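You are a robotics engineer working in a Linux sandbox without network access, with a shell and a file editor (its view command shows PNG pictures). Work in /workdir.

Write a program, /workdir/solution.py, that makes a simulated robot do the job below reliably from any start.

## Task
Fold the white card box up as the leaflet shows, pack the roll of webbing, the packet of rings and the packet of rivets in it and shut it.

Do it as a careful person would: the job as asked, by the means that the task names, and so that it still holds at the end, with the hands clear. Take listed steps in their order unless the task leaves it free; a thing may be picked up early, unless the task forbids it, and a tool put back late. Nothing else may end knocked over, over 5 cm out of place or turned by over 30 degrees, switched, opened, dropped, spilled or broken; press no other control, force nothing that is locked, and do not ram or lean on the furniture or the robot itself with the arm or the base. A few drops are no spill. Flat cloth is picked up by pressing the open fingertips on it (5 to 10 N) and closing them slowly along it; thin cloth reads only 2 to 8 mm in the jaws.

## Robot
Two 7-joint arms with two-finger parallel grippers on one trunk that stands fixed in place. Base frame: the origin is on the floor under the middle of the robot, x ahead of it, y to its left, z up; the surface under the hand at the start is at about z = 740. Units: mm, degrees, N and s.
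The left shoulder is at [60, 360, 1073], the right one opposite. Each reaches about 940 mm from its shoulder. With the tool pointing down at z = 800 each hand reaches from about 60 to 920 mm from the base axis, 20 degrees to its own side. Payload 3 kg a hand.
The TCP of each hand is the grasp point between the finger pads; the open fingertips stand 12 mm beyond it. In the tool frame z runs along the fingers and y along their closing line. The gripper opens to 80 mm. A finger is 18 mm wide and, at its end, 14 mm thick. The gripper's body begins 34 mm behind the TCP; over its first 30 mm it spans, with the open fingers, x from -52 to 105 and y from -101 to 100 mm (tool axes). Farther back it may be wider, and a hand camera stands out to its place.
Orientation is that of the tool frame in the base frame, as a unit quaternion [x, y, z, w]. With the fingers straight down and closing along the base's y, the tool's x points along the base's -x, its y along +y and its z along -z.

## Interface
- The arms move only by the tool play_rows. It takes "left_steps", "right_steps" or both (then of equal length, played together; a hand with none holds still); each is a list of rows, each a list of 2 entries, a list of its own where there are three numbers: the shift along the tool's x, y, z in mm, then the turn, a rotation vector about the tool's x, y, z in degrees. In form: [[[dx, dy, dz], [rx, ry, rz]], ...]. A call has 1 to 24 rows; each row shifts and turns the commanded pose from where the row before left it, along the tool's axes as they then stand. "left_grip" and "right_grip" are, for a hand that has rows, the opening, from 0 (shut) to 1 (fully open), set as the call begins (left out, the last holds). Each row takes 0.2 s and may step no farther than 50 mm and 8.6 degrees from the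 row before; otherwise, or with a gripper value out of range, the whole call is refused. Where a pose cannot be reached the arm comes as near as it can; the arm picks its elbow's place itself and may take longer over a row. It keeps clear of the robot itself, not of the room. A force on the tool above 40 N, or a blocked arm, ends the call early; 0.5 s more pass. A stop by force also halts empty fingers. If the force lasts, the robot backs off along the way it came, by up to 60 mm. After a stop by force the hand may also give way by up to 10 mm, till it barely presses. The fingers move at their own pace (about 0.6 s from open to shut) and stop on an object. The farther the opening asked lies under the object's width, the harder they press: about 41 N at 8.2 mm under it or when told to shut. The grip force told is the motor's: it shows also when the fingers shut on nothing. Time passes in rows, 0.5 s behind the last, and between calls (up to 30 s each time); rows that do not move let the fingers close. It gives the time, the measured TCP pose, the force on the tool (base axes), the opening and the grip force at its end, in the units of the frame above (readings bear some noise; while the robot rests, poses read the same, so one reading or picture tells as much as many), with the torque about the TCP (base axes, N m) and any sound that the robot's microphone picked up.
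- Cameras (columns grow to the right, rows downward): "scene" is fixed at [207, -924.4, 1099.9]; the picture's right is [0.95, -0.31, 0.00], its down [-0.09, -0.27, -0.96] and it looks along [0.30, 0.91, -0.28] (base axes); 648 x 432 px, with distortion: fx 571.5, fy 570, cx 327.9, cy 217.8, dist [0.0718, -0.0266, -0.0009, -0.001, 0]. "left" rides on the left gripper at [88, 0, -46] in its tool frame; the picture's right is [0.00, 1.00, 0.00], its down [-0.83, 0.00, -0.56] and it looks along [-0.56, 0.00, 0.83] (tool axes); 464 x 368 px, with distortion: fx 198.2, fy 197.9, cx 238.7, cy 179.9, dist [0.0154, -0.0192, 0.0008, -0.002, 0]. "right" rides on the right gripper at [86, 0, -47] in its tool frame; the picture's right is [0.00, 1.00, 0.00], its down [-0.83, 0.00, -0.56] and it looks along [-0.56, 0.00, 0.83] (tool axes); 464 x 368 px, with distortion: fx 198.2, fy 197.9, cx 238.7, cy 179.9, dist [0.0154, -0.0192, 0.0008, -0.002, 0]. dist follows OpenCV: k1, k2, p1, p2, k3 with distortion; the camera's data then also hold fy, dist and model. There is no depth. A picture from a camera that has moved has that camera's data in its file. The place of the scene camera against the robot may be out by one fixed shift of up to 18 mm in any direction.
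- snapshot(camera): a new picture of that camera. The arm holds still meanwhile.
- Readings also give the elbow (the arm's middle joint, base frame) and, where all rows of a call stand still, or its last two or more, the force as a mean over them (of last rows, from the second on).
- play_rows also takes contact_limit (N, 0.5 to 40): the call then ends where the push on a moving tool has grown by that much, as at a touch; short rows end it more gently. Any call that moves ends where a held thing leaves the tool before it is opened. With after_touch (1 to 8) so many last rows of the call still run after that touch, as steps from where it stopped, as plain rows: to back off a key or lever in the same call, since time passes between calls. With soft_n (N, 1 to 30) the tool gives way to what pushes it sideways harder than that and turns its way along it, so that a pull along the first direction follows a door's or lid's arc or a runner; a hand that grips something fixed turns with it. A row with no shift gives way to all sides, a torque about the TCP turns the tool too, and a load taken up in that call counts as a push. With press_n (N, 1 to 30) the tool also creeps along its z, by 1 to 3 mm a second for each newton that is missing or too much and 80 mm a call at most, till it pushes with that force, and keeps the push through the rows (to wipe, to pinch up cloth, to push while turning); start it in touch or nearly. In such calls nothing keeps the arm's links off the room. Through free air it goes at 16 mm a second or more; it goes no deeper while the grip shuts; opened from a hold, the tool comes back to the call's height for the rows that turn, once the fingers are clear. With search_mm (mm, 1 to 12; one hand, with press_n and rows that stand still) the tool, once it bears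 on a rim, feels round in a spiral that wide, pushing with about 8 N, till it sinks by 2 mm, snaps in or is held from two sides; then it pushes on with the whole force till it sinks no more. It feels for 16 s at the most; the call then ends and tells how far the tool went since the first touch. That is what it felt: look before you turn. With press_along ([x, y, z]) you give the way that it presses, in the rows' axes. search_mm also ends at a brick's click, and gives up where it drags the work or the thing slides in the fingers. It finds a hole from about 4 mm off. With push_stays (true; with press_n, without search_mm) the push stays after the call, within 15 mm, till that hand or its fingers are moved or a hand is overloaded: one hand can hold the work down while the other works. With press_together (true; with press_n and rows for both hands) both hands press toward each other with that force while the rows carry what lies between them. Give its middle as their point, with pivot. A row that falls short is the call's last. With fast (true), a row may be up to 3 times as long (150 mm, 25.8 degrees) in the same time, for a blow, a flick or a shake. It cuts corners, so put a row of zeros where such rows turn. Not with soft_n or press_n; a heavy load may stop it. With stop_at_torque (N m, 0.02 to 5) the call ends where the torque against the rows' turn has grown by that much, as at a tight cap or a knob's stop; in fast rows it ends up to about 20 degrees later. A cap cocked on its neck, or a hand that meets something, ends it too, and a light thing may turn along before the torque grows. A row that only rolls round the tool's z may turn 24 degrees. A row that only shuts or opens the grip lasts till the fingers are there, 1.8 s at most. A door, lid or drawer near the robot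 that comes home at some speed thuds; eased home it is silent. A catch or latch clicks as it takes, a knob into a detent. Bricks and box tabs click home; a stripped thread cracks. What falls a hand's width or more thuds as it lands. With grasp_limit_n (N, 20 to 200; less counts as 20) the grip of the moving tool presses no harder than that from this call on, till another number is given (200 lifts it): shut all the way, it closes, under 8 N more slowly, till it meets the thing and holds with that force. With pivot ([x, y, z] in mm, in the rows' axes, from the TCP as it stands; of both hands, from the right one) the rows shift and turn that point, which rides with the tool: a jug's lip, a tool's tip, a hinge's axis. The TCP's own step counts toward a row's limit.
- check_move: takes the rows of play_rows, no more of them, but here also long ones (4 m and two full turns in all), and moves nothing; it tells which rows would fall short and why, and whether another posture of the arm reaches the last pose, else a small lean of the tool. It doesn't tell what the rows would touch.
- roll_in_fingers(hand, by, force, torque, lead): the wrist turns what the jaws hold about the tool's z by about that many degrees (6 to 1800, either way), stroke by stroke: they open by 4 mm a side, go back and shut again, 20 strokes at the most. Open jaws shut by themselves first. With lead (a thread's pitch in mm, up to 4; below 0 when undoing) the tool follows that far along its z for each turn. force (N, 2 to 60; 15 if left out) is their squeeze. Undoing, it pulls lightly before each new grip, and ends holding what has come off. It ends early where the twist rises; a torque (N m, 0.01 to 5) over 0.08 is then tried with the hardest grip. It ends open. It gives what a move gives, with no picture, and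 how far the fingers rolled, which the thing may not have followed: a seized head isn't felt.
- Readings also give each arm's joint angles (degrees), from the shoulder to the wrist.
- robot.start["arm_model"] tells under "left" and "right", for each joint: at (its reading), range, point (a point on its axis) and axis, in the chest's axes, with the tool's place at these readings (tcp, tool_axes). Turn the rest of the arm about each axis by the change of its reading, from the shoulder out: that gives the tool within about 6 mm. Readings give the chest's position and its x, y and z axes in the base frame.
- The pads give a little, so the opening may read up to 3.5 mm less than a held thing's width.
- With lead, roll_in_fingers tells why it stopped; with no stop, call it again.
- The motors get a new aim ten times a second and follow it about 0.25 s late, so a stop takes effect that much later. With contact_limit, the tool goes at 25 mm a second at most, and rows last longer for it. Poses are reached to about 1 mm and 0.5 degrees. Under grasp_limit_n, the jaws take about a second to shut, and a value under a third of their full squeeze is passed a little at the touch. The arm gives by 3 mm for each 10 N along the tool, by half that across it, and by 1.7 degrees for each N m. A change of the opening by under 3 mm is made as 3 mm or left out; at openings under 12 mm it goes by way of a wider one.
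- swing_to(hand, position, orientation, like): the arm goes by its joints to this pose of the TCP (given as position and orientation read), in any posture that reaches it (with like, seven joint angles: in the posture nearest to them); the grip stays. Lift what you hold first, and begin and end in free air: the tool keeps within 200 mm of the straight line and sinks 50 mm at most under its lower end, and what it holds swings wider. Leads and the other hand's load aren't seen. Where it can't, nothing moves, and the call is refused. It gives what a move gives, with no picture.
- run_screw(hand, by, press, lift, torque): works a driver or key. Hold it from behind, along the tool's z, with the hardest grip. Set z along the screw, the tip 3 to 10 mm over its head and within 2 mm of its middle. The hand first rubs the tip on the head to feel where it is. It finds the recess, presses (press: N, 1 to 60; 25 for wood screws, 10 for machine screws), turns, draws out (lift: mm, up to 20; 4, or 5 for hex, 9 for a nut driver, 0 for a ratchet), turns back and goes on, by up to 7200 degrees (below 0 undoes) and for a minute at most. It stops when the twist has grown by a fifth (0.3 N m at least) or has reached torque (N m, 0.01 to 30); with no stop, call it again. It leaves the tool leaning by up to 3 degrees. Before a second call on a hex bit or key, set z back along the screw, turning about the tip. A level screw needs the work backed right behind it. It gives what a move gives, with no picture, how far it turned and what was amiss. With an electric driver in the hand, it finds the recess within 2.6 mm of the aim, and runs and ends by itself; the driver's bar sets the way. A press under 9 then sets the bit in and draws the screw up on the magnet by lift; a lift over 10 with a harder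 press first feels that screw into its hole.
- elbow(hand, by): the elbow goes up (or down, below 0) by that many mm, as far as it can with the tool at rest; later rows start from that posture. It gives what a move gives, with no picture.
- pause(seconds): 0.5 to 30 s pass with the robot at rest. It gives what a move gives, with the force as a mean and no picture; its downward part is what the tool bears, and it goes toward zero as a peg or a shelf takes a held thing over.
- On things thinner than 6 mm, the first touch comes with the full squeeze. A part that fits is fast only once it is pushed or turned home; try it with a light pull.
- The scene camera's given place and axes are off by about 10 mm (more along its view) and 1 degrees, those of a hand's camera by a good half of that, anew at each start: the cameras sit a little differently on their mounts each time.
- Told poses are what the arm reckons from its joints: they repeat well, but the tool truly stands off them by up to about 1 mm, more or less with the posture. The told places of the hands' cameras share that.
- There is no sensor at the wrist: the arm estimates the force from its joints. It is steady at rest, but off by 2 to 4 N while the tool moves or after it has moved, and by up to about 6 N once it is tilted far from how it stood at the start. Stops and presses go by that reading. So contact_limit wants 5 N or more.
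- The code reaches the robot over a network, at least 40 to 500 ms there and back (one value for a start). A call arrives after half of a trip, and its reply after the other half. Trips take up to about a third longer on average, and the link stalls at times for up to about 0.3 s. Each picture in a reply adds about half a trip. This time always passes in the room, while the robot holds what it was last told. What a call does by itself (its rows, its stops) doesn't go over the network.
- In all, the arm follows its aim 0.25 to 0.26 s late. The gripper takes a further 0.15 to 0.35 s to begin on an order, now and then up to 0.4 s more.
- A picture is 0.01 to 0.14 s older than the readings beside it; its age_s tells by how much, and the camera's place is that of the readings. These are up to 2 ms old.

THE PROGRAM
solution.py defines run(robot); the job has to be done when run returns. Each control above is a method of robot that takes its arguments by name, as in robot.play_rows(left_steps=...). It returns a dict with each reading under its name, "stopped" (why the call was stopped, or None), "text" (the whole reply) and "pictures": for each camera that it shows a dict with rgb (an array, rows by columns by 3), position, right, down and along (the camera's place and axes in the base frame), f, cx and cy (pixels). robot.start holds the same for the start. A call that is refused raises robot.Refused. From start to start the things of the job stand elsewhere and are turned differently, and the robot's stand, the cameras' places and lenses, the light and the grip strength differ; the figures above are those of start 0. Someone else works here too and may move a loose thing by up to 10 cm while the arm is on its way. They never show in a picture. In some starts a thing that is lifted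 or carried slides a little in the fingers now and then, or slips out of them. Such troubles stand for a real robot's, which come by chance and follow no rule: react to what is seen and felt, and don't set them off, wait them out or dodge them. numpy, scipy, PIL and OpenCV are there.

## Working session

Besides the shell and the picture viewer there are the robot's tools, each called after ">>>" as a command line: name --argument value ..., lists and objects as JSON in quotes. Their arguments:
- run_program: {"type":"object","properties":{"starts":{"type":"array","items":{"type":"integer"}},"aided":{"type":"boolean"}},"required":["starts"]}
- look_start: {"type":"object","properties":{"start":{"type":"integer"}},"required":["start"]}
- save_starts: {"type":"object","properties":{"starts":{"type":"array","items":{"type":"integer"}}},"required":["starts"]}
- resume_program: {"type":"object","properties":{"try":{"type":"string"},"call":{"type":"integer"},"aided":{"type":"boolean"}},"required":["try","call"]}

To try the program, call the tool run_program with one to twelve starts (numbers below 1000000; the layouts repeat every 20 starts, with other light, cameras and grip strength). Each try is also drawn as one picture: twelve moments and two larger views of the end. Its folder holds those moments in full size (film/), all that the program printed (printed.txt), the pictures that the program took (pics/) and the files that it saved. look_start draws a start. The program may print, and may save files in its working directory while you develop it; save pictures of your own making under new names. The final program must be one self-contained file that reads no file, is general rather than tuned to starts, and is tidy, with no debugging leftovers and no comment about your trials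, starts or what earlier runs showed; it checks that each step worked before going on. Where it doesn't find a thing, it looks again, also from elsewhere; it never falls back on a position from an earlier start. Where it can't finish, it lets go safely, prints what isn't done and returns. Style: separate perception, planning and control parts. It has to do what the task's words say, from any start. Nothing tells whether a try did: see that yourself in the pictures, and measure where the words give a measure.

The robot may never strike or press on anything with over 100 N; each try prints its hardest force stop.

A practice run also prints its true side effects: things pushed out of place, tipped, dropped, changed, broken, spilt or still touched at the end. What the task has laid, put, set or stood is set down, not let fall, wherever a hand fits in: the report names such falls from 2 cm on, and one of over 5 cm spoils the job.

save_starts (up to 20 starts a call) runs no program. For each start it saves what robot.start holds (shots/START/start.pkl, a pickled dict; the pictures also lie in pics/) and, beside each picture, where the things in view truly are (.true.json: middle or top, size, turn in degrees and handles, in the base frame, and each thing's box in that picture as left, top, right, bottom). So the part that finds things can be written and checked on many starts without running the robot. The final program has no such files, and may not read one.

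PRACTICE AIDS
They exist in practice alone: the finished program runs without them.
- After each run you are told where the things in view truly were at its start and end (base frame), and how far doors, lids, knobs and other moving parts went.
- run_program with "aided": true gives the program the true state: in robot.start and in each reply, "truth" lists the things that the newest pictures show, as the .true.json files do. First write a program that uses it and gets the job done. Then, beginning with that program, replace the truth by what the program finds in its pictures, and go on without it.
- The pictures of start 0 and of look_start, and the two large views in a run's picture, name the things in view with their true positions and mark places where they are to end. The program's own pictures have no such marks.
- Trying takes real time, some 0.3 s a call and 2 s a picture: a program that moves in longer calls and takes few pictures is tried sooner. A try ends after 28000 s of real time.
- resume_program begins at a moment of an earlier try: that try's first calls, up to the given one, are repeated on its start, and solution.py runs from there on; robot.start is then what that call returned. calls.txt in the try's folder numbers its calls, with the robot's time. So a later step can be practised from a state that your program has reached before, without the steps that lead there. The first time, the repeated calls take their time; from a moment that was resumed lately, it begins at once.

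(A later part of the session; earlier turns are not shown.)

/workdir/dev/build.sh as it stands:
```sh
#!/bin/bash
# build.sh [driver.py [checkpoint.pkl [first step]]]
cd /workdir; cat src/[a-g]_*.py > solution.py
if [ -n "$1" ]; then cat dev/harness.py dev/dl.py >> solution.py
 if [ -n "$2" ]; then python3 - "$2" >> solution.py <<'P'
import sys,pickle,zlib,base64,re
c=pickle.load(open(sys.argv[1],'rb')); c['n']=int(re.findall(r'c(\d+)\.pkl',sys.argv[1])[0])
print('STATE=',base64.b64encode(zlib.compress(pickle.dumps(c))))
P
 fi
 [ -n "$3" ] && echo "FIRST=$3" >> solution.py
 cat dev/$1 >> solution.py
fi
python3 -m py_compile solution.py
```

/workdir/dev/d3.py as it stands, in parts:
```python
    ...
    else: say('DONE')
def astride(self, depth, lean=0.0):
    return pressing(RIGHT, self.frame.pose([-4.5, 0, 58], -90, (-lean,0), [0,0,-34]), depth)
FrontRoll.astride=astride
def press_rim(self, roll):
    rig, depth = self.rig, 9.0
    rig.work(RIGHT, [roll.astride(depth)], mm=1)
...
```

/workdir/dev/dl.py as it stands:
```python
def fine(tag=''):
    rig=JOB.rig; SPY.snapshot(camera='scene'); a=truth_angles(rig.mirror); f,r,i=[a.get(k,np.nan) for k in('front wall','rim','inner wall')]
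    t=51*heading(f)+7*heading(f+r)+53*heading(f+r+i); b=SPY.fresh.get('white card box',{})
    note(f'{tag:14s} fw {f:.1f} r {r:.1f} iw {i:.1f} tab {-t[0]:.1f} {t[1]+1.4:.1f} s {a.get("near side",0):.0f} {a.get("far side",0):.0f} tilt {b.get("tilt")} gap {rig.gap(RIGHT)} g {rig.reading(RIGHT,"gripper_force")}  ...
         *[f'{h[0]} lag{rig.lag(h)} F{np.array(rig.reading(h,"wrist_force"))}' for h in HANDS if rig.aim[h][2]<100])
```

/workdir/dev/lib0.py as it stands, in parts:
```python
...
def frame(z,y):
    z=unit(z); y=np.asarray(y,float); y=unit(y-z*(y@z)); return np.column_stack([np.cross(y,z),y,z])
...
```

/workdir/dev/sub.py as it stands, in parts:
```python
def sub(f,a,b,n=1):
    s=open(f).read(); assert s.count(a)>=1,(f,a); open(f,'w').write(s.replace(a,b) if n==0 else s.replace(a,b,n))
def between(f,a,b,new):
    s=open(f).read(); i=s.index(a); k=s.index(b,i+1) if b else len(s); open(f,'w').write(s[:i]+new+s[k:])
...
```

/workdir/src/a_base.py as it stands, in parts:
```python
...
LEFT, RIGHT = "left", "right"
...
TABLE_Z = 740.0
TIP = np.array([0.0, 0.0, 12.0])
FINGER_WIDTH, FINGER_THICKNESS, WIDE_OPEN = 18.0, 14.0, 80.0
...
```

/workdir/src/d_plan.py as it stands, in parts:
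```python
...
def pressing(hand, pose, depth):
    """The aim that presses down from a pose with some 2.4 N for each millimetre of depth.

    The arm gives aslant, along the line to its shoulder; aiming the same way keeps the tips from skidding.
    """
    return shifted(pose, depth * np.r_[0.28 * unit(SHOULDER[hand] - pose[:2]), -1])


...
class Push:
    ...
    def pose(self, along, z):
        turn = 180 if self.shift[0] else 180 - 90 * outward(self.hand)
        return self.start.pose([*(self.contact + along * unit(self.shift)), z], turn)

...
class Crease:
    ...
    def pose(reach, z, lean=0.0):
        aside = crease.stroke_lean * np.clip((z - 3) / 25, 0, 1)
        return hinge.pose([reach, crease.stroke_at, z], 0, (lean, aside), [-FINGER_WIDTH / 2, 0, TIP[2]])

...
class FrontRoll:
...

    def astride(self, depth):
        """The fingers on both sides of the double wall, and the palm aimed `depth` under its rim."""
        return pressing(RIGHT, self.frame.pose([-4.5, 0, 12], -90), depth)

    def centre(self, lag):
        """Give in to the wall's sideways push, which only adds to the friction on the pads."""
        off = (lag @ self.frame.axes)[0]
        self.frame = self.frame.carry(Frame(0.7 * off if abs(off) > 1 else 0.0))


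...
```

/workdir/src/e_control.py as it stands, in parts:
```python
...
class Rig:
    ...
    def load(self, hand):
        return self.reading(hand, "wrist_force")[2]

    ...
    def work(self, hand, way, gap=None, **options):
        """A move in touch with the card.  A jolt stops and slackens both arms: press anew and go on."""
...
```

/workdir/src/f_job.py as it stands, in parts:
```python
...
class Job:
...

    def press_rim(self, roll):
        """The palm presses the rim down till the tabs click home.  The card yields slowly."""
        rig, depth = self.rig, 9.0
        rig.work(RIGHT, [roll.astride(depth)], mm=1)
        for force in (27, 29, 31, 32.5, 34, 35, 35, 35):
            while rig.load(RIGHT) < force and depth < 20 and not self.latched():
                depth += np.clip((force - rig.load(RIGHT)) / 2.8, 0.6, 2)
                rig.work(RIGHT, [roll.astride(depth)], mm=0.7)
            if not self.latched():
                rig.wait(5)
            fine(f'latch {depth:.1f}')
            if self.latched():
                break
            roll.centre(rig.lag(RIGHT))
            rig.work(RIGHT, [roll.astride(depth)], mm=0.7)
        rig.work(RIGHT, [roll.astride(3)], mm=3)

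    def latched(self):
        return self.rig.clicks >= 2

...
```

```bash
cd /workdir; cat src/c_percept.py; cat dev/harness.py dev/dl.py dev/d1.py dev/fl.sh dev/sub.py
```

```text
# ======================================================================================
# Perception
# ======================================================================================

USUAL_WOOD = np.array([0.23, -0.33, 4.7])
CARD_HUE = np.array([-0.2, 0.3])
SHADOW = -0.45


class View:
    """A hand camera's picture, freed of lens distortion, with the camera placed in the work frame.

    `mount` holds the camera's shift (mm) and turn (degrees) against its told place, in its own
    axes, and how far bright things bloom in its pictures (pixels).
    """

    def __init__(self, picture, hand_pose, gap, mirror, mount):
        flip = np.array([1.0, mirror, 1.0])
        self.told_place = (np.asarray(picture["position"]) - [0, 0, TABLE_Z]) * flip
        self.told_axes = np.array([picture[k] for k in ("right", "down", "along")]).T * flip[:, None]
        self.mount = mount
        self.hand_pose = hand_pose
        self.focus = np.array([picture["f"], picture.get("fy", picture["f"])])
        self.centre = np.array([picture["cx"], picture["cy"]])
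        lens = np.array([[self.focus[0], 0, self.centre[0]], [0, self.focus[1], self.centre[1]], [0, 0, 1]])
        self.shape = picture["rgb"].shape[:2]
        maps = cv2.initUndistortRectifyMap(lens, np.asarray(picture.get("dist", np.zeros(5)), float), None, lens,
                                           self.shape[::-1], cv2.CV_32FC1)
        self.rgb = cv2.remap(picture["rgb"].astype(np.float32), *maps, cv2.INTER_CUBIC).clip(0, 255)
        inside = cv2.remap(np.ones(self.shape, np.uint8), *maps, cv2.INTER_NEAREST)
        inside = cv2.erode(inside, np.ones((7, 7), np.uint8), borderValue=0)
        self.usable = (inside > 0) & ~self._own_hand(hand_pose, gap)
        self._colours()

    def _own_hand(self, pose, gap):
        half = gap / 2
        pieces = [[(x, s * y, z) for x in (-10, 10) for y, z in ((half - 2, 13), (half + 15, 13), (half - 2, -34), (half + 29, -34))]
                  for s in (-1, 1)]
        pieces.append([(x, y, -34) for x in (-30, 33) for y in (-100, 100)])
        mask = np.zeros(self.shape, np.uint8)
        for piece in pieces:
            pixels = self.project(pose[:3] + np.array(piece) @ attitude(pose).T)
            cv2.fillConvexPoly(mask, cv2.convexHull(pixels.round().astype(np.int32)), 1)
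        return cv2.dilate(mask, np.ones((31, 31), np.uint8)) > 0

    def _colours(self):
        """Hue and brightness against the table's wood, which takes out the camera's colour cast."""
        red, green, blue = np.log(cv2.GaussianBlur(self.rgb, (0, 0), 0.7) + 4).transpose(2, 0, 1)
        colour = np.dstack([red - green, blue - green, green])
        woody = self.usable & (abs(colour[..., 0] - 0.25) < 0.15) & (abs(colour[..., 1] + 0.38) < 0.17) & (green > 3.8)
        colour -= np.median(colour[woody], axis=0) if woody.sum() > 1000 else USUAL_WOOD
        self.hue, self.light = colour[..., :2], colour[..., 2]
        toward_card = self.hue @ CARD_HUE / (CARD_HUE @ CARD_HUE)
        off_line = np.linalg.norm(self.hue - toward_card.clip(0, 1.3)[..., None] * CARD_HUE, axis=2)
        self.card = toward_card.clip(0, 1) * (off_line < 0.15) * (self.light > SHADOW)
        self.wood = (np.linalg.norm(self.hue / [0.09, 0.14], axis=2) < 1) & (self.light > -0.9)

    def mirror(self):
        self.told_place = self.told_place * [1, -1, 1]
        self.told_axes = self.told_axes * [[1], [-1], [1]]

    def camera(self, mount=None):
        mount = self.mount if mount is None else mount
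        return self.told_place + self.told_axes @ mount[:3], self.told_axes @ rotation(mount[3:6])

    def project(self, points, mount=None):
        place, axes = self.camera(mount)
        local = (np.asarray(points, float) - place) @ axes
        return local[..., :2] / np.maximum(local[..., 2:], 5.0) * self.focus + self.centre

    def rays(self, pixels):
        return np.c_[(np.asarray(pixels, float) - self.centre) / self.focus, np.ones(len(pixels))] @ self.camera()[1].T

    def on_plane(self, pixels, z):
        place, rays = self.camera()[0], self.rays(pixels)
        return place + rays * ((z - place[2]) / np.minimum(rays[:, 2], -0.05))[:, None]

    def cover(self, slabs):
        """Which pixels the given convex slabs hide."""
        mask = np.zeros(self.shape, np.uint8)
        for corners in slabs:
            pixels = self.project(corners.reshape(-1, 3)).clip(-2e4, 2e4)
            cv2.fillConvexPoly(mask, cv2.convexHull((pixels * 16).round().astype(np.int32)), 1, shift=4)
        return mask


def sample(image, pixels, order=1):
    return ndimage.map_coordinates(image, [pixels[..., 1], pixels[..., 0]], order=order,
                                   output=np.float32 if order else None)


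def edge_points(outline, spacing=5.0):
    """Points along the edges of a panel's two faces, and the edges' directions there."""
    points, tangents = [], []
    corners = np.array(outline, float)
    for a, b in zip(corners, np.roll(corners, -1, axis=0)):
        length = np.linalg.norm(b - a)
        for along in np.arange(3.0, length - 2.0, spacing):
            for z in (0.0, CARD):
                points.append([*(a + (b - a) * along / length), z])
                tangents.append([*(b - a) / length, 0.0])
    return np.array(points), np.array(tangents)


EDGES = {name: edge_points(panel.outline) for name, panel in PANELS.items()}
EDGE_PANEL = np.concatenate([[name] * len(points) for name, (points, _) in EDGES.items()])


def bounding_planes(name):
    """The outward normals and offsets of a flat panel's surfaces, and which are white: cut edges are brown."""
    corners = np.array(PANELS[name].outline, float)
    middles = (corners + np.roll(corners, -1, axis=0)) / 2
    normals = np.array([unit(side[::-1] * [1, -1]) for side in middles - corners])
    normals *= np.sign(((middles - corners.mean(axis=0)) * normals).sum(axis=1))[:, None]
    creased = [any(cv2.pointPolygonTest(np.float32(panel.outline), tuple(middle), True) > -0.3
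                   for neighbour, panel in PANELS.items() if neighbour != name and "tab" not in neighbour) for middle in middles]
    return (np.vstack([np.c_[normals, np.zeros(len(normals))], [0, 0, -1], [0, 0, 1]]),
            np.r_[(middles * normals).sum(axis=1), 0, CARD], np.array(creased + [True, True]))


PLANES = {name: bounding_planes(name) for name in PANELS}


def shows_white(view, box, pixels):
    """Whether the rays through these pixels meet a white surface of the box first."""
    place, rays, placed = view.camera()[0], view.rays(pixels), box.placements()
    nearest, white = np.full(len(rays), np.inf), np.zeros(len(rays), bool)
    for name, (normals, offsets, colours) in PLANES.items():
        turn, shift = placed[name]
        normals = normals @ turn.T
        slope = normals @ rays.T + 1e-12
        reach = (offsets + normals @ (shift - place))[:, None] / slope
        entries = np.where(slope < 0, reach, -np.inf)
        entry = entries.max(axis=0)
        hit = (entry < np.where(slope > 0, reach, np.inf).min(axis=0)) & (entry < nearest)
        nearest[hit], white[hit] = entry[hit], colours[entries[:, hit].argmax(axis=0)]
    return white


def placed_edges(box):
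    placed = box.placements()
    points = np.vstack([EDGES[name][0] @ placed[name][0].T + placed[name][1] for name in PANELS])
    tangents = np.vstack([EDGES[name][1] @ placed[name][0].T for name in PANELS])
    return points, tangents


@dataclass
class Matches:
    """Points of the box's outline in a view, and where the picture has that outline."""
    view: View
    index: np.ndarray
    normals: np.ndarray
    found: np.ndarray
    expected: int

    def errors(self, points, mount):
        return ((self.view.project(points[self.index], mount) - self.found) * self.normals).sum(axis=1) + mount[6]


def match_outline(view, box, reach, panels=PANELS):
    """Look, within `reach` pixels, for the places where the white of these panels should end."""
    index = np.flatnonzero(np.isin(EDGE_PANEL, list(panels)))
    points, tangents = (values[index] for values in placed_edges(box))
    pixels = view.project(points)
    along = view.project(points + tangents) - pixels
    size = np.linalg.norm(along, axis=1)
    normals = along[:, ::-1] * [1, -1] / np.maximum(size, 1e-6)[:, None]
    white = np.array([shows_white(view, box, pixels + distance * normals) for distance in (-2.2, -1.2, -0.3, 0.3, 1.2, 2.2)])
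    backward = white[3]
    normals[backward] *= -1
    white[:, backward] = white[::-1, backward]
    keep = white[:3].all(axis=0) & ~white[3:5].any(axis=0) & (size > 0.15)
    for distance in (-reach, reach):
        keep &= sample(view.usable, pixels + distance * normals, 0)
    index, pixels, normals = index[keep], pixels[keep], normals[keep]

    steps = np.arange(-reach - 1.0, reach + 1.01, 0.5)
    profile = sample(view.rgb[..., 2], pixels[:, None] + steps[:, None] * normals[:, None])
    drop = profile[:, :-3] - profile[:, 3:]
    best = drop[:, 1:-1].argmax(axis=1) + 1
    rows = np.arange(len(index))
    before, peak, after = (drop[rows, best + k] for k in (-1, 0, 1))
    offset = steps[best] + 0.75 + 0.25 * (after - before) / np.maximum(2 * peak - before - after, 1e-3)
    good = (peak > 0.14 * profile[rows, best]) & (peak >= before) & (peak >= after)
    good &= sample(view.card, pixels + (offset - 2.5)[:, None] * normals) > 0.4
    found = pixels + offset[:, None] * normals
    lit = sample(view.light, pixels - 2.5 * normals) > SHADOW
    return Matches(view, index[good], normals[good], found[good], int((lit | good).sum()))


def fit_box(views, box, creases=(), panels=PANELS, mounts=(), reaches=(6, 3, 2)):
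    """Fit the box's place, the named creases and the given camera mounts to its outline.

    The mounts are changed in place.  Gives the box and the share of its outline that agrees.
    """
    def unpack(values):
        fitted = Box(Frame(*values[:3]), {**box.angles, **dict(zip(creases, values[3:]))})
        return fitted, {id(m): v for m, v in zip(mounts, values[3 + len(creases):].reshape(-1, 7))}

    def errors(values):
        fitted, trial = unpack(values)
        points = placed_edges(fitted)[0]
        return np.concatenate([m.errors(points, trial.get(id(m.view.mount), m.view.mount)) for m in matches])

    values = np.r_[box.frame.x, box.frame.y, box.frame.yaw, [box.angle(c) for c in creases], np.ravel(mounts)]
    prior = np.r_[values[:3 + len(creases)], np.zeros(7 * len(mounts))]
    spread = np.r_[20, 20, 10, [10] * len(creases), [6, 6, 6, 0.6, 0.6, 0.6, 0.3] * len(mounts)]
    for reach in reaches:
        matches = [match_outline(view, unpack(values)[0], reach, panels) for view in views]
        if sum(len(m.index) for m in matches) < 20:
            return box, 0.0

        def cost(trial, scale=reach / 4):
            error = errors(trial)
            return np.r_[np.sign(error) * scale * np.sqrt(np.log1p((error / scale) ** 2)), (trial - prior) / spread]

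        values = least_squares(cost, values, x_scale=spread, max_nfev=12).x
        for mount in mounts:
            mount[:] = unpack(values)[1][id(mount)]
    return unpack(values)[0], float((abs(errors(values)) < 1.0).sum() / sum(m.expected for m in matches))


class TableMap:
    """The table from above in square cells: where card, bare wood and other things were seen."""
    CELL = 4.0
    LOW, HIGH = np.array([60.0, -800.0]), np.array([1160.0, 800.0])

    def __init__(self, views):
        xs, ys = (np.arange(a, b, self.CELL) for a, b in zip(self.LOW, self.HIGH))
        self.points = np.stack(np.meshgrid(xs, ys, [0.0], indexing="ij"), axis=-1)[:, :, 0]
        seen, card = np.zeros((2, len(xs), len(ys)), np.float32)
        self.wood = np.zeros(seen.shape, bool)
        for view in views:
            pixels = view.project(self.points)
            usable = sample(view.usable, pixels, 0)
            seen += usable
            card += usable * sample(view.card, pixels)
            self.wood |= usable & sample(view.wood, pixels, 0)
        self.seen = seen > 0
        self.card = card / np.maximum(seen, 1)

    def cells(self, points):
        """Columns and rows, as OpenCV counts them, of points on the table."""
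        return ((np.asarray(points)[..., :2] - self.LOW) / self.CELL)[..., ::-1]

    def footprint(self, bodies):
        mask = np.zeros(self.wood.shape, np.uint8)
        for corners in bodies:
            cells = self.cells(np.reshape(corners, (-1, np.shape(corners)[-1])))
            cv2.fillConvexPoly(mask, cv2.convexHull((cells * 16).round().astype(np.int32)), 1, shift=4)
        return mask > 0


def find_box(views, angles=None, yaws=range(0, 360, 4)):
    """Search the whole table for the box; its place is then good to about a centimetre."""
    table = TableMap(views)
    half = 90
    evidence = np.pad((table.card - 0.5) * table.seen, half).astype(np.float32)
    best = (-np.inf, None)
    for yaw in yaws:
        shape = np.zeros((2 * half + 1, 2 * half + 1), np.uint8)
        for corners in Box(Frame(0, 0, yaw), angles or {}).slabs().values():
            cells = corners.reshape(-1, 3)[:, 1::-1] / table.CELL + half
            cv2.fillConvexPoly(shape, cv2.convexHull(cells.round().astype(np.int32)), 1)
        rim = cv2.dilate(shape, np.ones((9, 9), np.uint8)) - shape
        score = cv2.matchTemplate(evidence, (shape / shape.sum() - rim / rim.sum()).astype(np.float32), cv2.TM_CCORR)
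        cell = np.unravel_index(score.argmax(), score.shape)
        best = max(best, (score[cell], Frame(*table.points[cell][:2], wrap(yaw))), key=lambda pair: pair[0])
    return Box(best[1], angles or {}) if best[0] > 0.5 else None


def family(names):
    """The named panels and all that hang on them."""
    found = list(names)
    for name, panel in PANELS.items():
        if panel.parent in found and name not in found:
            found.append(name)
    return found


def best_guess(view, box, guesses):
    """The box with that set of crease angles which best explains both the white area and the cut edges."""
    evidence = (view.card - 0.5) * view.usable

    def score(bent):
        edges = match_outline(view, bent, 2, family(guesses[0]))
        return (evidence * view.cover(bent.slabs().values())).sum() + 3 * len(edges.index) - edges.expected

    return max((box.bent(guess) for guess in guesses), key=score)


def track_box(view, box, unknowns):
    """The box, followed from where it was last known, or None.  Each unknown lists guesses at some creases' angles."""
    changed = list({name: None for guesses in unknowns for name in guesses[0]})
    steady = [name for name in PANELS if name not in family(changed)]
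    fitted, agreed = fit_box([view], box, panels=steady, reaches=(10, 5, 3))
    if agreed < 0.5:
        found = find_box([view], box.angles, box.frame.yaw + np.arange(-48, 49, 4))
        if found:
            fitted, agreed = fit_box([view], found, panels=steady, reaches=(14, 8, 5, 3))
    if agreed < 0.5:
        return None
    for guesses in unknowns:
        fitted = best_guess(view, fitted, guesses)
    return fit_box([view], fitted, creases=changed, reaches=(4, 2))[0]


def fit_shut(view, box):
    """The box as it lies, if the view shows it with its lid down; shutting may have pushed it forward."""
    shut = box.bent(SHUT)
    nearest, _ = max((fit_box([view], replace(shut, frame=shut.frame.carry(Frame(0, shift))), reaches=(4, 2))
                      for shift in range(-20, 6, 5)), key=lambda fit: fit[1])
    fitted, agreed = fit_box([view], nearest, creases=LID_CREASES, reaches=(3, 2))
    note('fit_shut', agreed, [round(fitted.angle(k), 1) for k in LID_CREASES])
    return fitted if agreed > 0.6 and sum(map(fitted.angle, LID_CREASES)) > 177 else None


@dataclass(frozen=True)
class Sighting:
    """One of the goods as it lies: `goods` has the size it shows that way up."""
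    goods: Goods
    frame: Frame
    misfit: float

    def corners(self):
        return self.frame.to_work(self.goods.corners())


def ways_up(goods):
    on_edge = replace(goods, width=goods.height, height=goods.width, round=False)
    return (goods, on_edge) if goods.round else (goods, on_edge, replace(on_edge, length=goods.width, height=goods.length))


def colour_masks(view, goods):
    """The pixels of the thing's colour, and these with the ones that glare has washed out."""
    hue = np.array(goods.hue)
    strength = view.hue @ hue / (hue @ hue)
    off_hue = np.linalg.norm(view.hue - strength[..., None] * hue, axis=2)
    greenish = hue[0] < 0
    lit = view.light > (-1.0 if greenish else -1.8)
    colour = lit & (strength > (0.55 if greenish else 0.3)) & (off_hue < 0.3)
    across = CARD_HUE[::-1] * [1, -1]
    return [colour, colour | (lit & (view.hue @ across / (hue @ across) > 0.15))]


def rides_along(goods, before, after):
    """Whether the thing between the fingers has kept its place in the picture while the hand moved."""
    near = before.cover([before.hand_pose[:3] + goods.corners() * [1.6, 1.6, 3] - [0, 0, 40]]) > 0
    first, second = (colour_masks(view, goods)[0] & near for view in (before, after))
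    note('rides', round((first & second).sum() / max(1, (first | second).sum()), 2), first.sum())
    return (first & second).sum() > 0.72 * max(200, (first | second).sum())


def coloured_patches(view, goods):
    """Whole patches of the thing's colour, with the white label on them."""
    masks = colour_masks(view, goods)
    colour = masks[0]
    if not goods.round:
        _, labels, stats, _ = cv2.connectedComponentsWithStats((view.card > 0.45).astype(np.uint8), connectivity=4)
        label_size = 1.4 * goods.length * view.focus[0] / (view.camera()[0][2] - goods.height)
        masks[0] = colour | (stats[:, 2:4].max(axis=1) < label_size)[labels]
    border = cv2.dilate((~view.usable).astype(np.uint8), np.ones((3, 3), np.uint8)) > 0
    for mask in masks:
        mask = cv2.morphologyEx((mask & view.usable).astype(np.uint8), cv2.MORPH_CLOSE, np.ones((5, 5), np.uint8))
        _, labels, stats, _ = cv2.connectedComponentsWithStats(mask)
        for label in np.flatnonzero((stats[:, 4] > 60) & (stats[:, 4] < 25000)):
            patch = labels == label
            if (patch & border).sum() <= 3 and colour[patch].mean() > 0.06:
                yield patch


def find_goods(view, goods, floor=0.0):
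    """The patch of the thing's colour that has its shape, or None."""
    directions = np.array([(cos(a), sin(a)) for a in range(0, 360, 10)])
    best = None
    for patch in coloured_patches(view, goods):
        hull = cv2.convexHull(np.argwhere(patch)[:, ::-1].astype(np.float32))[:, 0]
        outline = view.on_plane(hull, floor + goods.height)[:, :2]
        if not 0.6 * goods.length < np.linalg.norm(np.ptp(outline, axis=0)) < 3 * goods.length:
            continue
        reach = (hull @ directions.T).max(axis=0)
        scale = np.linalg.norm(view.camera()[0] - np.r_[outline.mean(axis=0), floor]) / view.focus[0]
        for rank, shape in enumerate(ways_up(goods)):
            def errors(values):
                corners = Frame(*values[:3]).to_work(shape.corners()) + [0, 0, floor]
                return np.r_[(view.project(corners) @ directions.T).max(axis=0) + values[3] - reach, values[3]]

            for yaw in (0,) if shape.round else (0, 60, 120):
                fit = least_squares(errors, [*outline.mean(axis=0), yaw, 0], loss="soft_l1", max_nfev=20)
                misfit = np.sqrt(np.mean(fit.fun ** 2)) * scale + (0.8 if rank else 0.0)
                if misfit < 1.5 + scale and (best is None or misfit < best.misfit):
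                    best = Sighting(shape, Frame(*fit.x[:3]), misfit)
    return best


# ---- development harness
import pickle, time
np.set_printoptions(precision=1, suppress=True, linewidth=200)
AB={'ls':'side','rs':'side','lfe':'front ear','rfe':'front ear','lbe':'back ear','rbe':'back ear','llw':'wing','rlw':'wing','fw':'front wall','wt':'rim','iw':'inner wall','bw':'back wall','l':'lid','lf':'flap'}
class Spy:
    def __init__(s,robot): s.r=robot; s.start=robot.start; s.Refused=robot.Refused; s.n=0; s.T={}; s.fresh={}; s.pic=None; s.note(robot.start); s.log=open('log.txt','w'); s.tr=open('trace.txt','w'); s.old={}
    def note(s,rep):
        t=rep.get('truth')
        if t:
            s.fresh={x['name']:x for x in (t.get('things',t) if isinstance(t,dict) else t)}; s.T.update(s.fresh)
    def __getattr__(s,k):
        def call(**a):
            rep=getattr(s.r,k)(**a); s.n+=1; s.note(rep)
            if 'left_elbow' in rep:
                import traceback; st=[f.name for f in traceback.extract_stack() if f.name not in('call','_call','_ask','play','move','<lambda>','persist','<module>','run','run_path','_run_code','_run_module_code','_run_module_as_main','succeeds')]
                print(s.n,k,'/'.join(st[-2:]),*[f"| {h[0]} p{np.round(rep[h+'_position']).astype(int)-[0,0,740]} q{np.round(rep[h+'_joint angles']).astype(int)} e{np.round(rep[h+'_elbow']).astype(int)-[0,0,740]}" for h in HANDS],file=s.tr,flush=True)
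            if k=='snapshot': s.pic=rep['pictures'][a['camera']]
            if rep.get('stopped') and 'contact_limit' not in a or 'short by' in rep['text']:
                import traceback; st=[f.name for f in traceback.extract_stack() if f.name not in('call','_call','_ask','play','move','<lambda>','persist','<module>','run','run_path','_run_code','_run_module_code','_run_module_as_main')]
                m=re.search(r'.*short by.*',rep['text']); say(f'[{s.n}] STOP',st[-3:],str(rep['stopped'] or m.group())[:140])
            for l in rep['text'].splitlines():
                if 'leant' in l or 'thud' in l: say(f'[{s.n}]',l)
            return rep
        return call
def say(*a):
    print(*a)
def note(*a):
    print(f'[{SPY.n}]',*a,file=SPY.log,flush=True)
def truth_angles(m):
    out={}
    for n,t in SPY.fresh.items():
        if n.startswith('white card box ') and 'now' in t:
            ab=''.join(w[0] for w in n[15:].split()); name=AB[ab]
            if name in('side','front ear','back ear','wing'): name=part((1 if ab[0]=='r' else -1)*m,name)
            out[name]=t['now']
    return out
def truth_frame(m):
    t=SPY.fresh.get('white card box')
    return t and Frame(t['centre'][0],t['centre'][1]*m,wrap(t['yaw']*m,180))
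def short(d): return ' '.join(''.join(w[0] for w in k.split())+{'flap':'p','wing':'g'}.get(k.split()[-1],'')+f'={v:.0f}' for k,v in d.items())
def peek(tag=''):
    if not globals().get('PEEK',1): return
    SPY.snapshot(camera='scene'); a={k:round(v) for k,v in truth_angles(JOB.rig.mirror).items()}; f=truth_frame(JOB.rig.mirror)
    note('  peek',tag,short({k:v for k,v in a.items() if SPY.old.get(k,0)!=v}),f and f'box {f.x:.0f} {f.y:.0f} {f.yaw:.0f}',*[f'{h[0]} lag{JOB.rig.lag(h)} F{np.array(JOB.rig.reading(h,"wrist_force"))}' for h in HANDS if JOB.rig.aim[h][2]<100]); SPY.old.update(a)
_look=Rig.look
def look(s,hand):
    v=_look(s,hand); a=s.arm(hand)
    pickle.dump(dict(pic=SPY.pic,pose=s.measured(hand),gap=s.gap(hand),mirror=s.mirror,arm=a,mount=s.mounts[a].copy(),truth=SPY.fresh,angles=truth_angles(s.mirror),
                     box=JOB.box and (JOB.box.frame.x,JOB.box.frame.y,JOB.box.frame.yaw,JOB.box.angles)),open(f'v{SPY.n:03d}.pkl','wb'))
    return v
Rig.look=look
_inspect=Job.inspect
def inspect(s,*a,**k):
    before=s.box.angles; old=dict(SPY.old); v=_inspect(s,*a,**k); f=s.box.frame; t=truth_frame(s.rig.mirror); A=truth_angles(s.rig.mirror); SPY.old.update({k:round(v) for k,v in A.items()})
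    note(f'inspect t={s.rig.reply["time"]:.0f} box {f.x:.1f} {f.y:.1f} {f.yaw:.1f}',t and f'err {f.x-t.x:.1f} {f.y-t.y:.1f} {f.yaw-t.yaw:.1f}','| est',short({k:v for k,v in s.box.angles.items() if before.get(k)!=v}),'| true',short({k:v for k,v in A.items() if abs(v-old.get(k,0))>1.5}))
    if s.packed: note('    goods',*[f'{g.name[-6:]} {s.box.frame.to_local(p.frame.origin)[:2]} {wrap(p.frame.yaw-f.yaw,180):.0f} h{p.goods.height} m{p.misfit:.1f}' for g,p in s.places.items()])
    checkpoint(s); return v
Job.inspect=inspect
def checkpoint(s):
    pickle.dump(dict(mirror=s.rig.mirror,mounts=s.rig.mounts,aim=s.rig.aim,packed=[GOODS.index(g) for g in s.packed],box=(s.box.frame.x,s.box.frame.y,s.box.frame.yaw,s.box.angles),
        loose={GOODS.index(g):(v.frame.x,v.frame.y,v.frame.yaw) for g,v in s.places.items()},
        site=s.site and (s.site._room.clip(-120,250).astype(np.float16),s.site._support.clip(-120,250).astype(np.float16))),open(f'c{SPY.n:03d}.pkl','wb'))
def begin(robot):
    global SPY,JOB
    SPY=Spy(robot); JOB=j=Job(SPY)
    if 'STATE' in globals():
        import base64,zlib; c=pickle.loads(zlib.decompress(base64.b64decode(STATE))); SPY.n=c['n']
        j.rig.mirror=c['mirror']; j.rig.mounts=c['mounts']; j.rig.aim=c['aim']; j.rig.inexact=set(); j.box=Box(Frame(*c['box'][:3]),c['box'][3])
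        j.packed={GOODS[i] for i in c.get('packed',[])}
        j.places={GOODS[i]:Sighting(GOODS[i],Frame(*v),1) for i,v in c['loose'].items()}
        j.site=Site.__new__(Site); j.site.map=TableMap([]); j.site._room,j.site._support=[x.astype(float) for x in c['site']]; j.stations=choose_stations(j.site)
        if 'left_position' not in robot.start: j.rig.reply=robot.pause(seconds=.5); SPY.n+=1
    return j
def fine(tag=''):
    rig=JOB.rig; SPY.snapshot(camera='scene'); a=truth_angles(rig.mirror); f,r,i=[a.get(k,np.nan) for k in('front wall','rim','inner wall')]
    t=51*heading(f)+7*heading(f+r)+53*heading(f+r+i); b=SPY.fresh.get('white card box',{})
    note(f'{tag:14s} fw {f:.1f} r {r:.1f} iw {i:.1f} tab {-t[0]:.1f} {t[1]+1.4:.1f} s {a.get("near side",0):.0f} {a.get("far side",0):.0f} tilt {b.get("tilt")} gap {rig.gap(RIGHT)} g {rig.reading(RIGHT,"gripper_force")} clicks {rig.clicks}',
         *[f'{h[0]} lag{rig.lag(h)} F{np.array(rig.reading(h,"wrist_force"))}' for h in HANDS if rig.aim[h][2]<100])
PEEK=0
def run(robot):
    j=begin(robot); plan=steps(j)
    for name,action in plan[globals().get('FIRST',0):]:
        note('==',name); t=time.time()
        try: action()
        except (GiveUp,Trouble) as e: say('END',name,type(e).__name__,e); break
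        if name.startswith('finding'): checkpoint(j); f=j.box.frame; note('found',np.array([f.x,f.y,f.yaw]),[(w.x,w.y,w.yaw) for w in j.stations.values()],'mirror',j.rig.mirror)
    else: say('DONE')
    j.withdraw()
#!/bin/bash
# front-wall part of the last n logs
cd /workdir; for d in $(ls -d runs/* | tail -${1:-1}); do echo "== $d"; sed -n '/== locking/,/== folding the far wing/p' $d/log.txt | sed 's/np.float64//g; s/ tilt [0-9.]*//; s/l lag.*r lag/r lag/; s/   */ /g' | grep -v -e approach -e '== ' | cut -c1-150; done
def sub(f,a,b,n=1):
    s=open(f).read(); assert s.count(a)>=1,(f,a); open(f,'w').write(s.replace(a,b) if n==0 else s.replace(a,b,n))
def between(f,a,b,new):
    s=open(f).read(); i=s.index(a); k=s.index(b,i+1) if b else len(s); open(f,'w').write(s[:i]+new+s[k:])
A,B,V,P,C,J,G=['/workdir/src/'+n+'.py' for n in('a_base','b_model','c_percept','d_plan','e_control','f_job','g_run')]
```

```bash
cd /workdir; cp -r src src_bak_0010; cd dev; cat > e_latch.py <<'E'
from sub import *
between(P,'    def astride(self, depth):','    def centre(','''    def astride(self, depth, lean=0.0):
        """The fingers on both sides of the double wall, and the palm aimed `depth` under its rim."""
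        return pressing(RIGHT, self.frame.pose([-4.5, 0, 58], -90, (-lean, 0), PALM), depth)

''')
sub(A,'TIP = np.array([0.0, 0.0, 12.0])','TIP, PALM = np.array([0.0, 0.0, 12.0]), np.array([0.0, 0.0, -34.0])')
between(J,'    def press_rim(self, roll):','    def latched(','''    def press_rim(self, roll):
        """The palm presses on the rim; then the jaws ease and lean, so that the walls can shift and the tabs click home."""
        rig, depth = self.rig, 9.0
        rig.work(RIGHT, [roll.astride(depth)], mm=1)
        while rig.load(RIGHT) < 22 and depth < 20 and not self.latched():
            depth += 1
            rig.work(RIGHT, [roll.astride(depth)], mm=0.7)
        fine('latch pre')
        rig.work(RIGHT, [roll.astride(depth, 1.5), *[roll.astride(depth, 3)] * 5], 13)
        fine('latch open')
        for lean in (3, 3, 4, 4, 5, 5, 6):
            if self.latched():
                break
            depth += np.clip((29 - rig.load(RIGHT)) / 2.8, 0, 2)
            rig.work(RIGHT, [roll.astride(depth, lean)] * 5, mm=0.7)
            fine(f'latch {depth:.1f} {lean}')
        rig.work(RIGHT, [roll.astride(3)], mm=3)

''')
E
python3 e_latch.py; cd ..; bash dev/build.sh d1.py
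```

```text
(no output)
```

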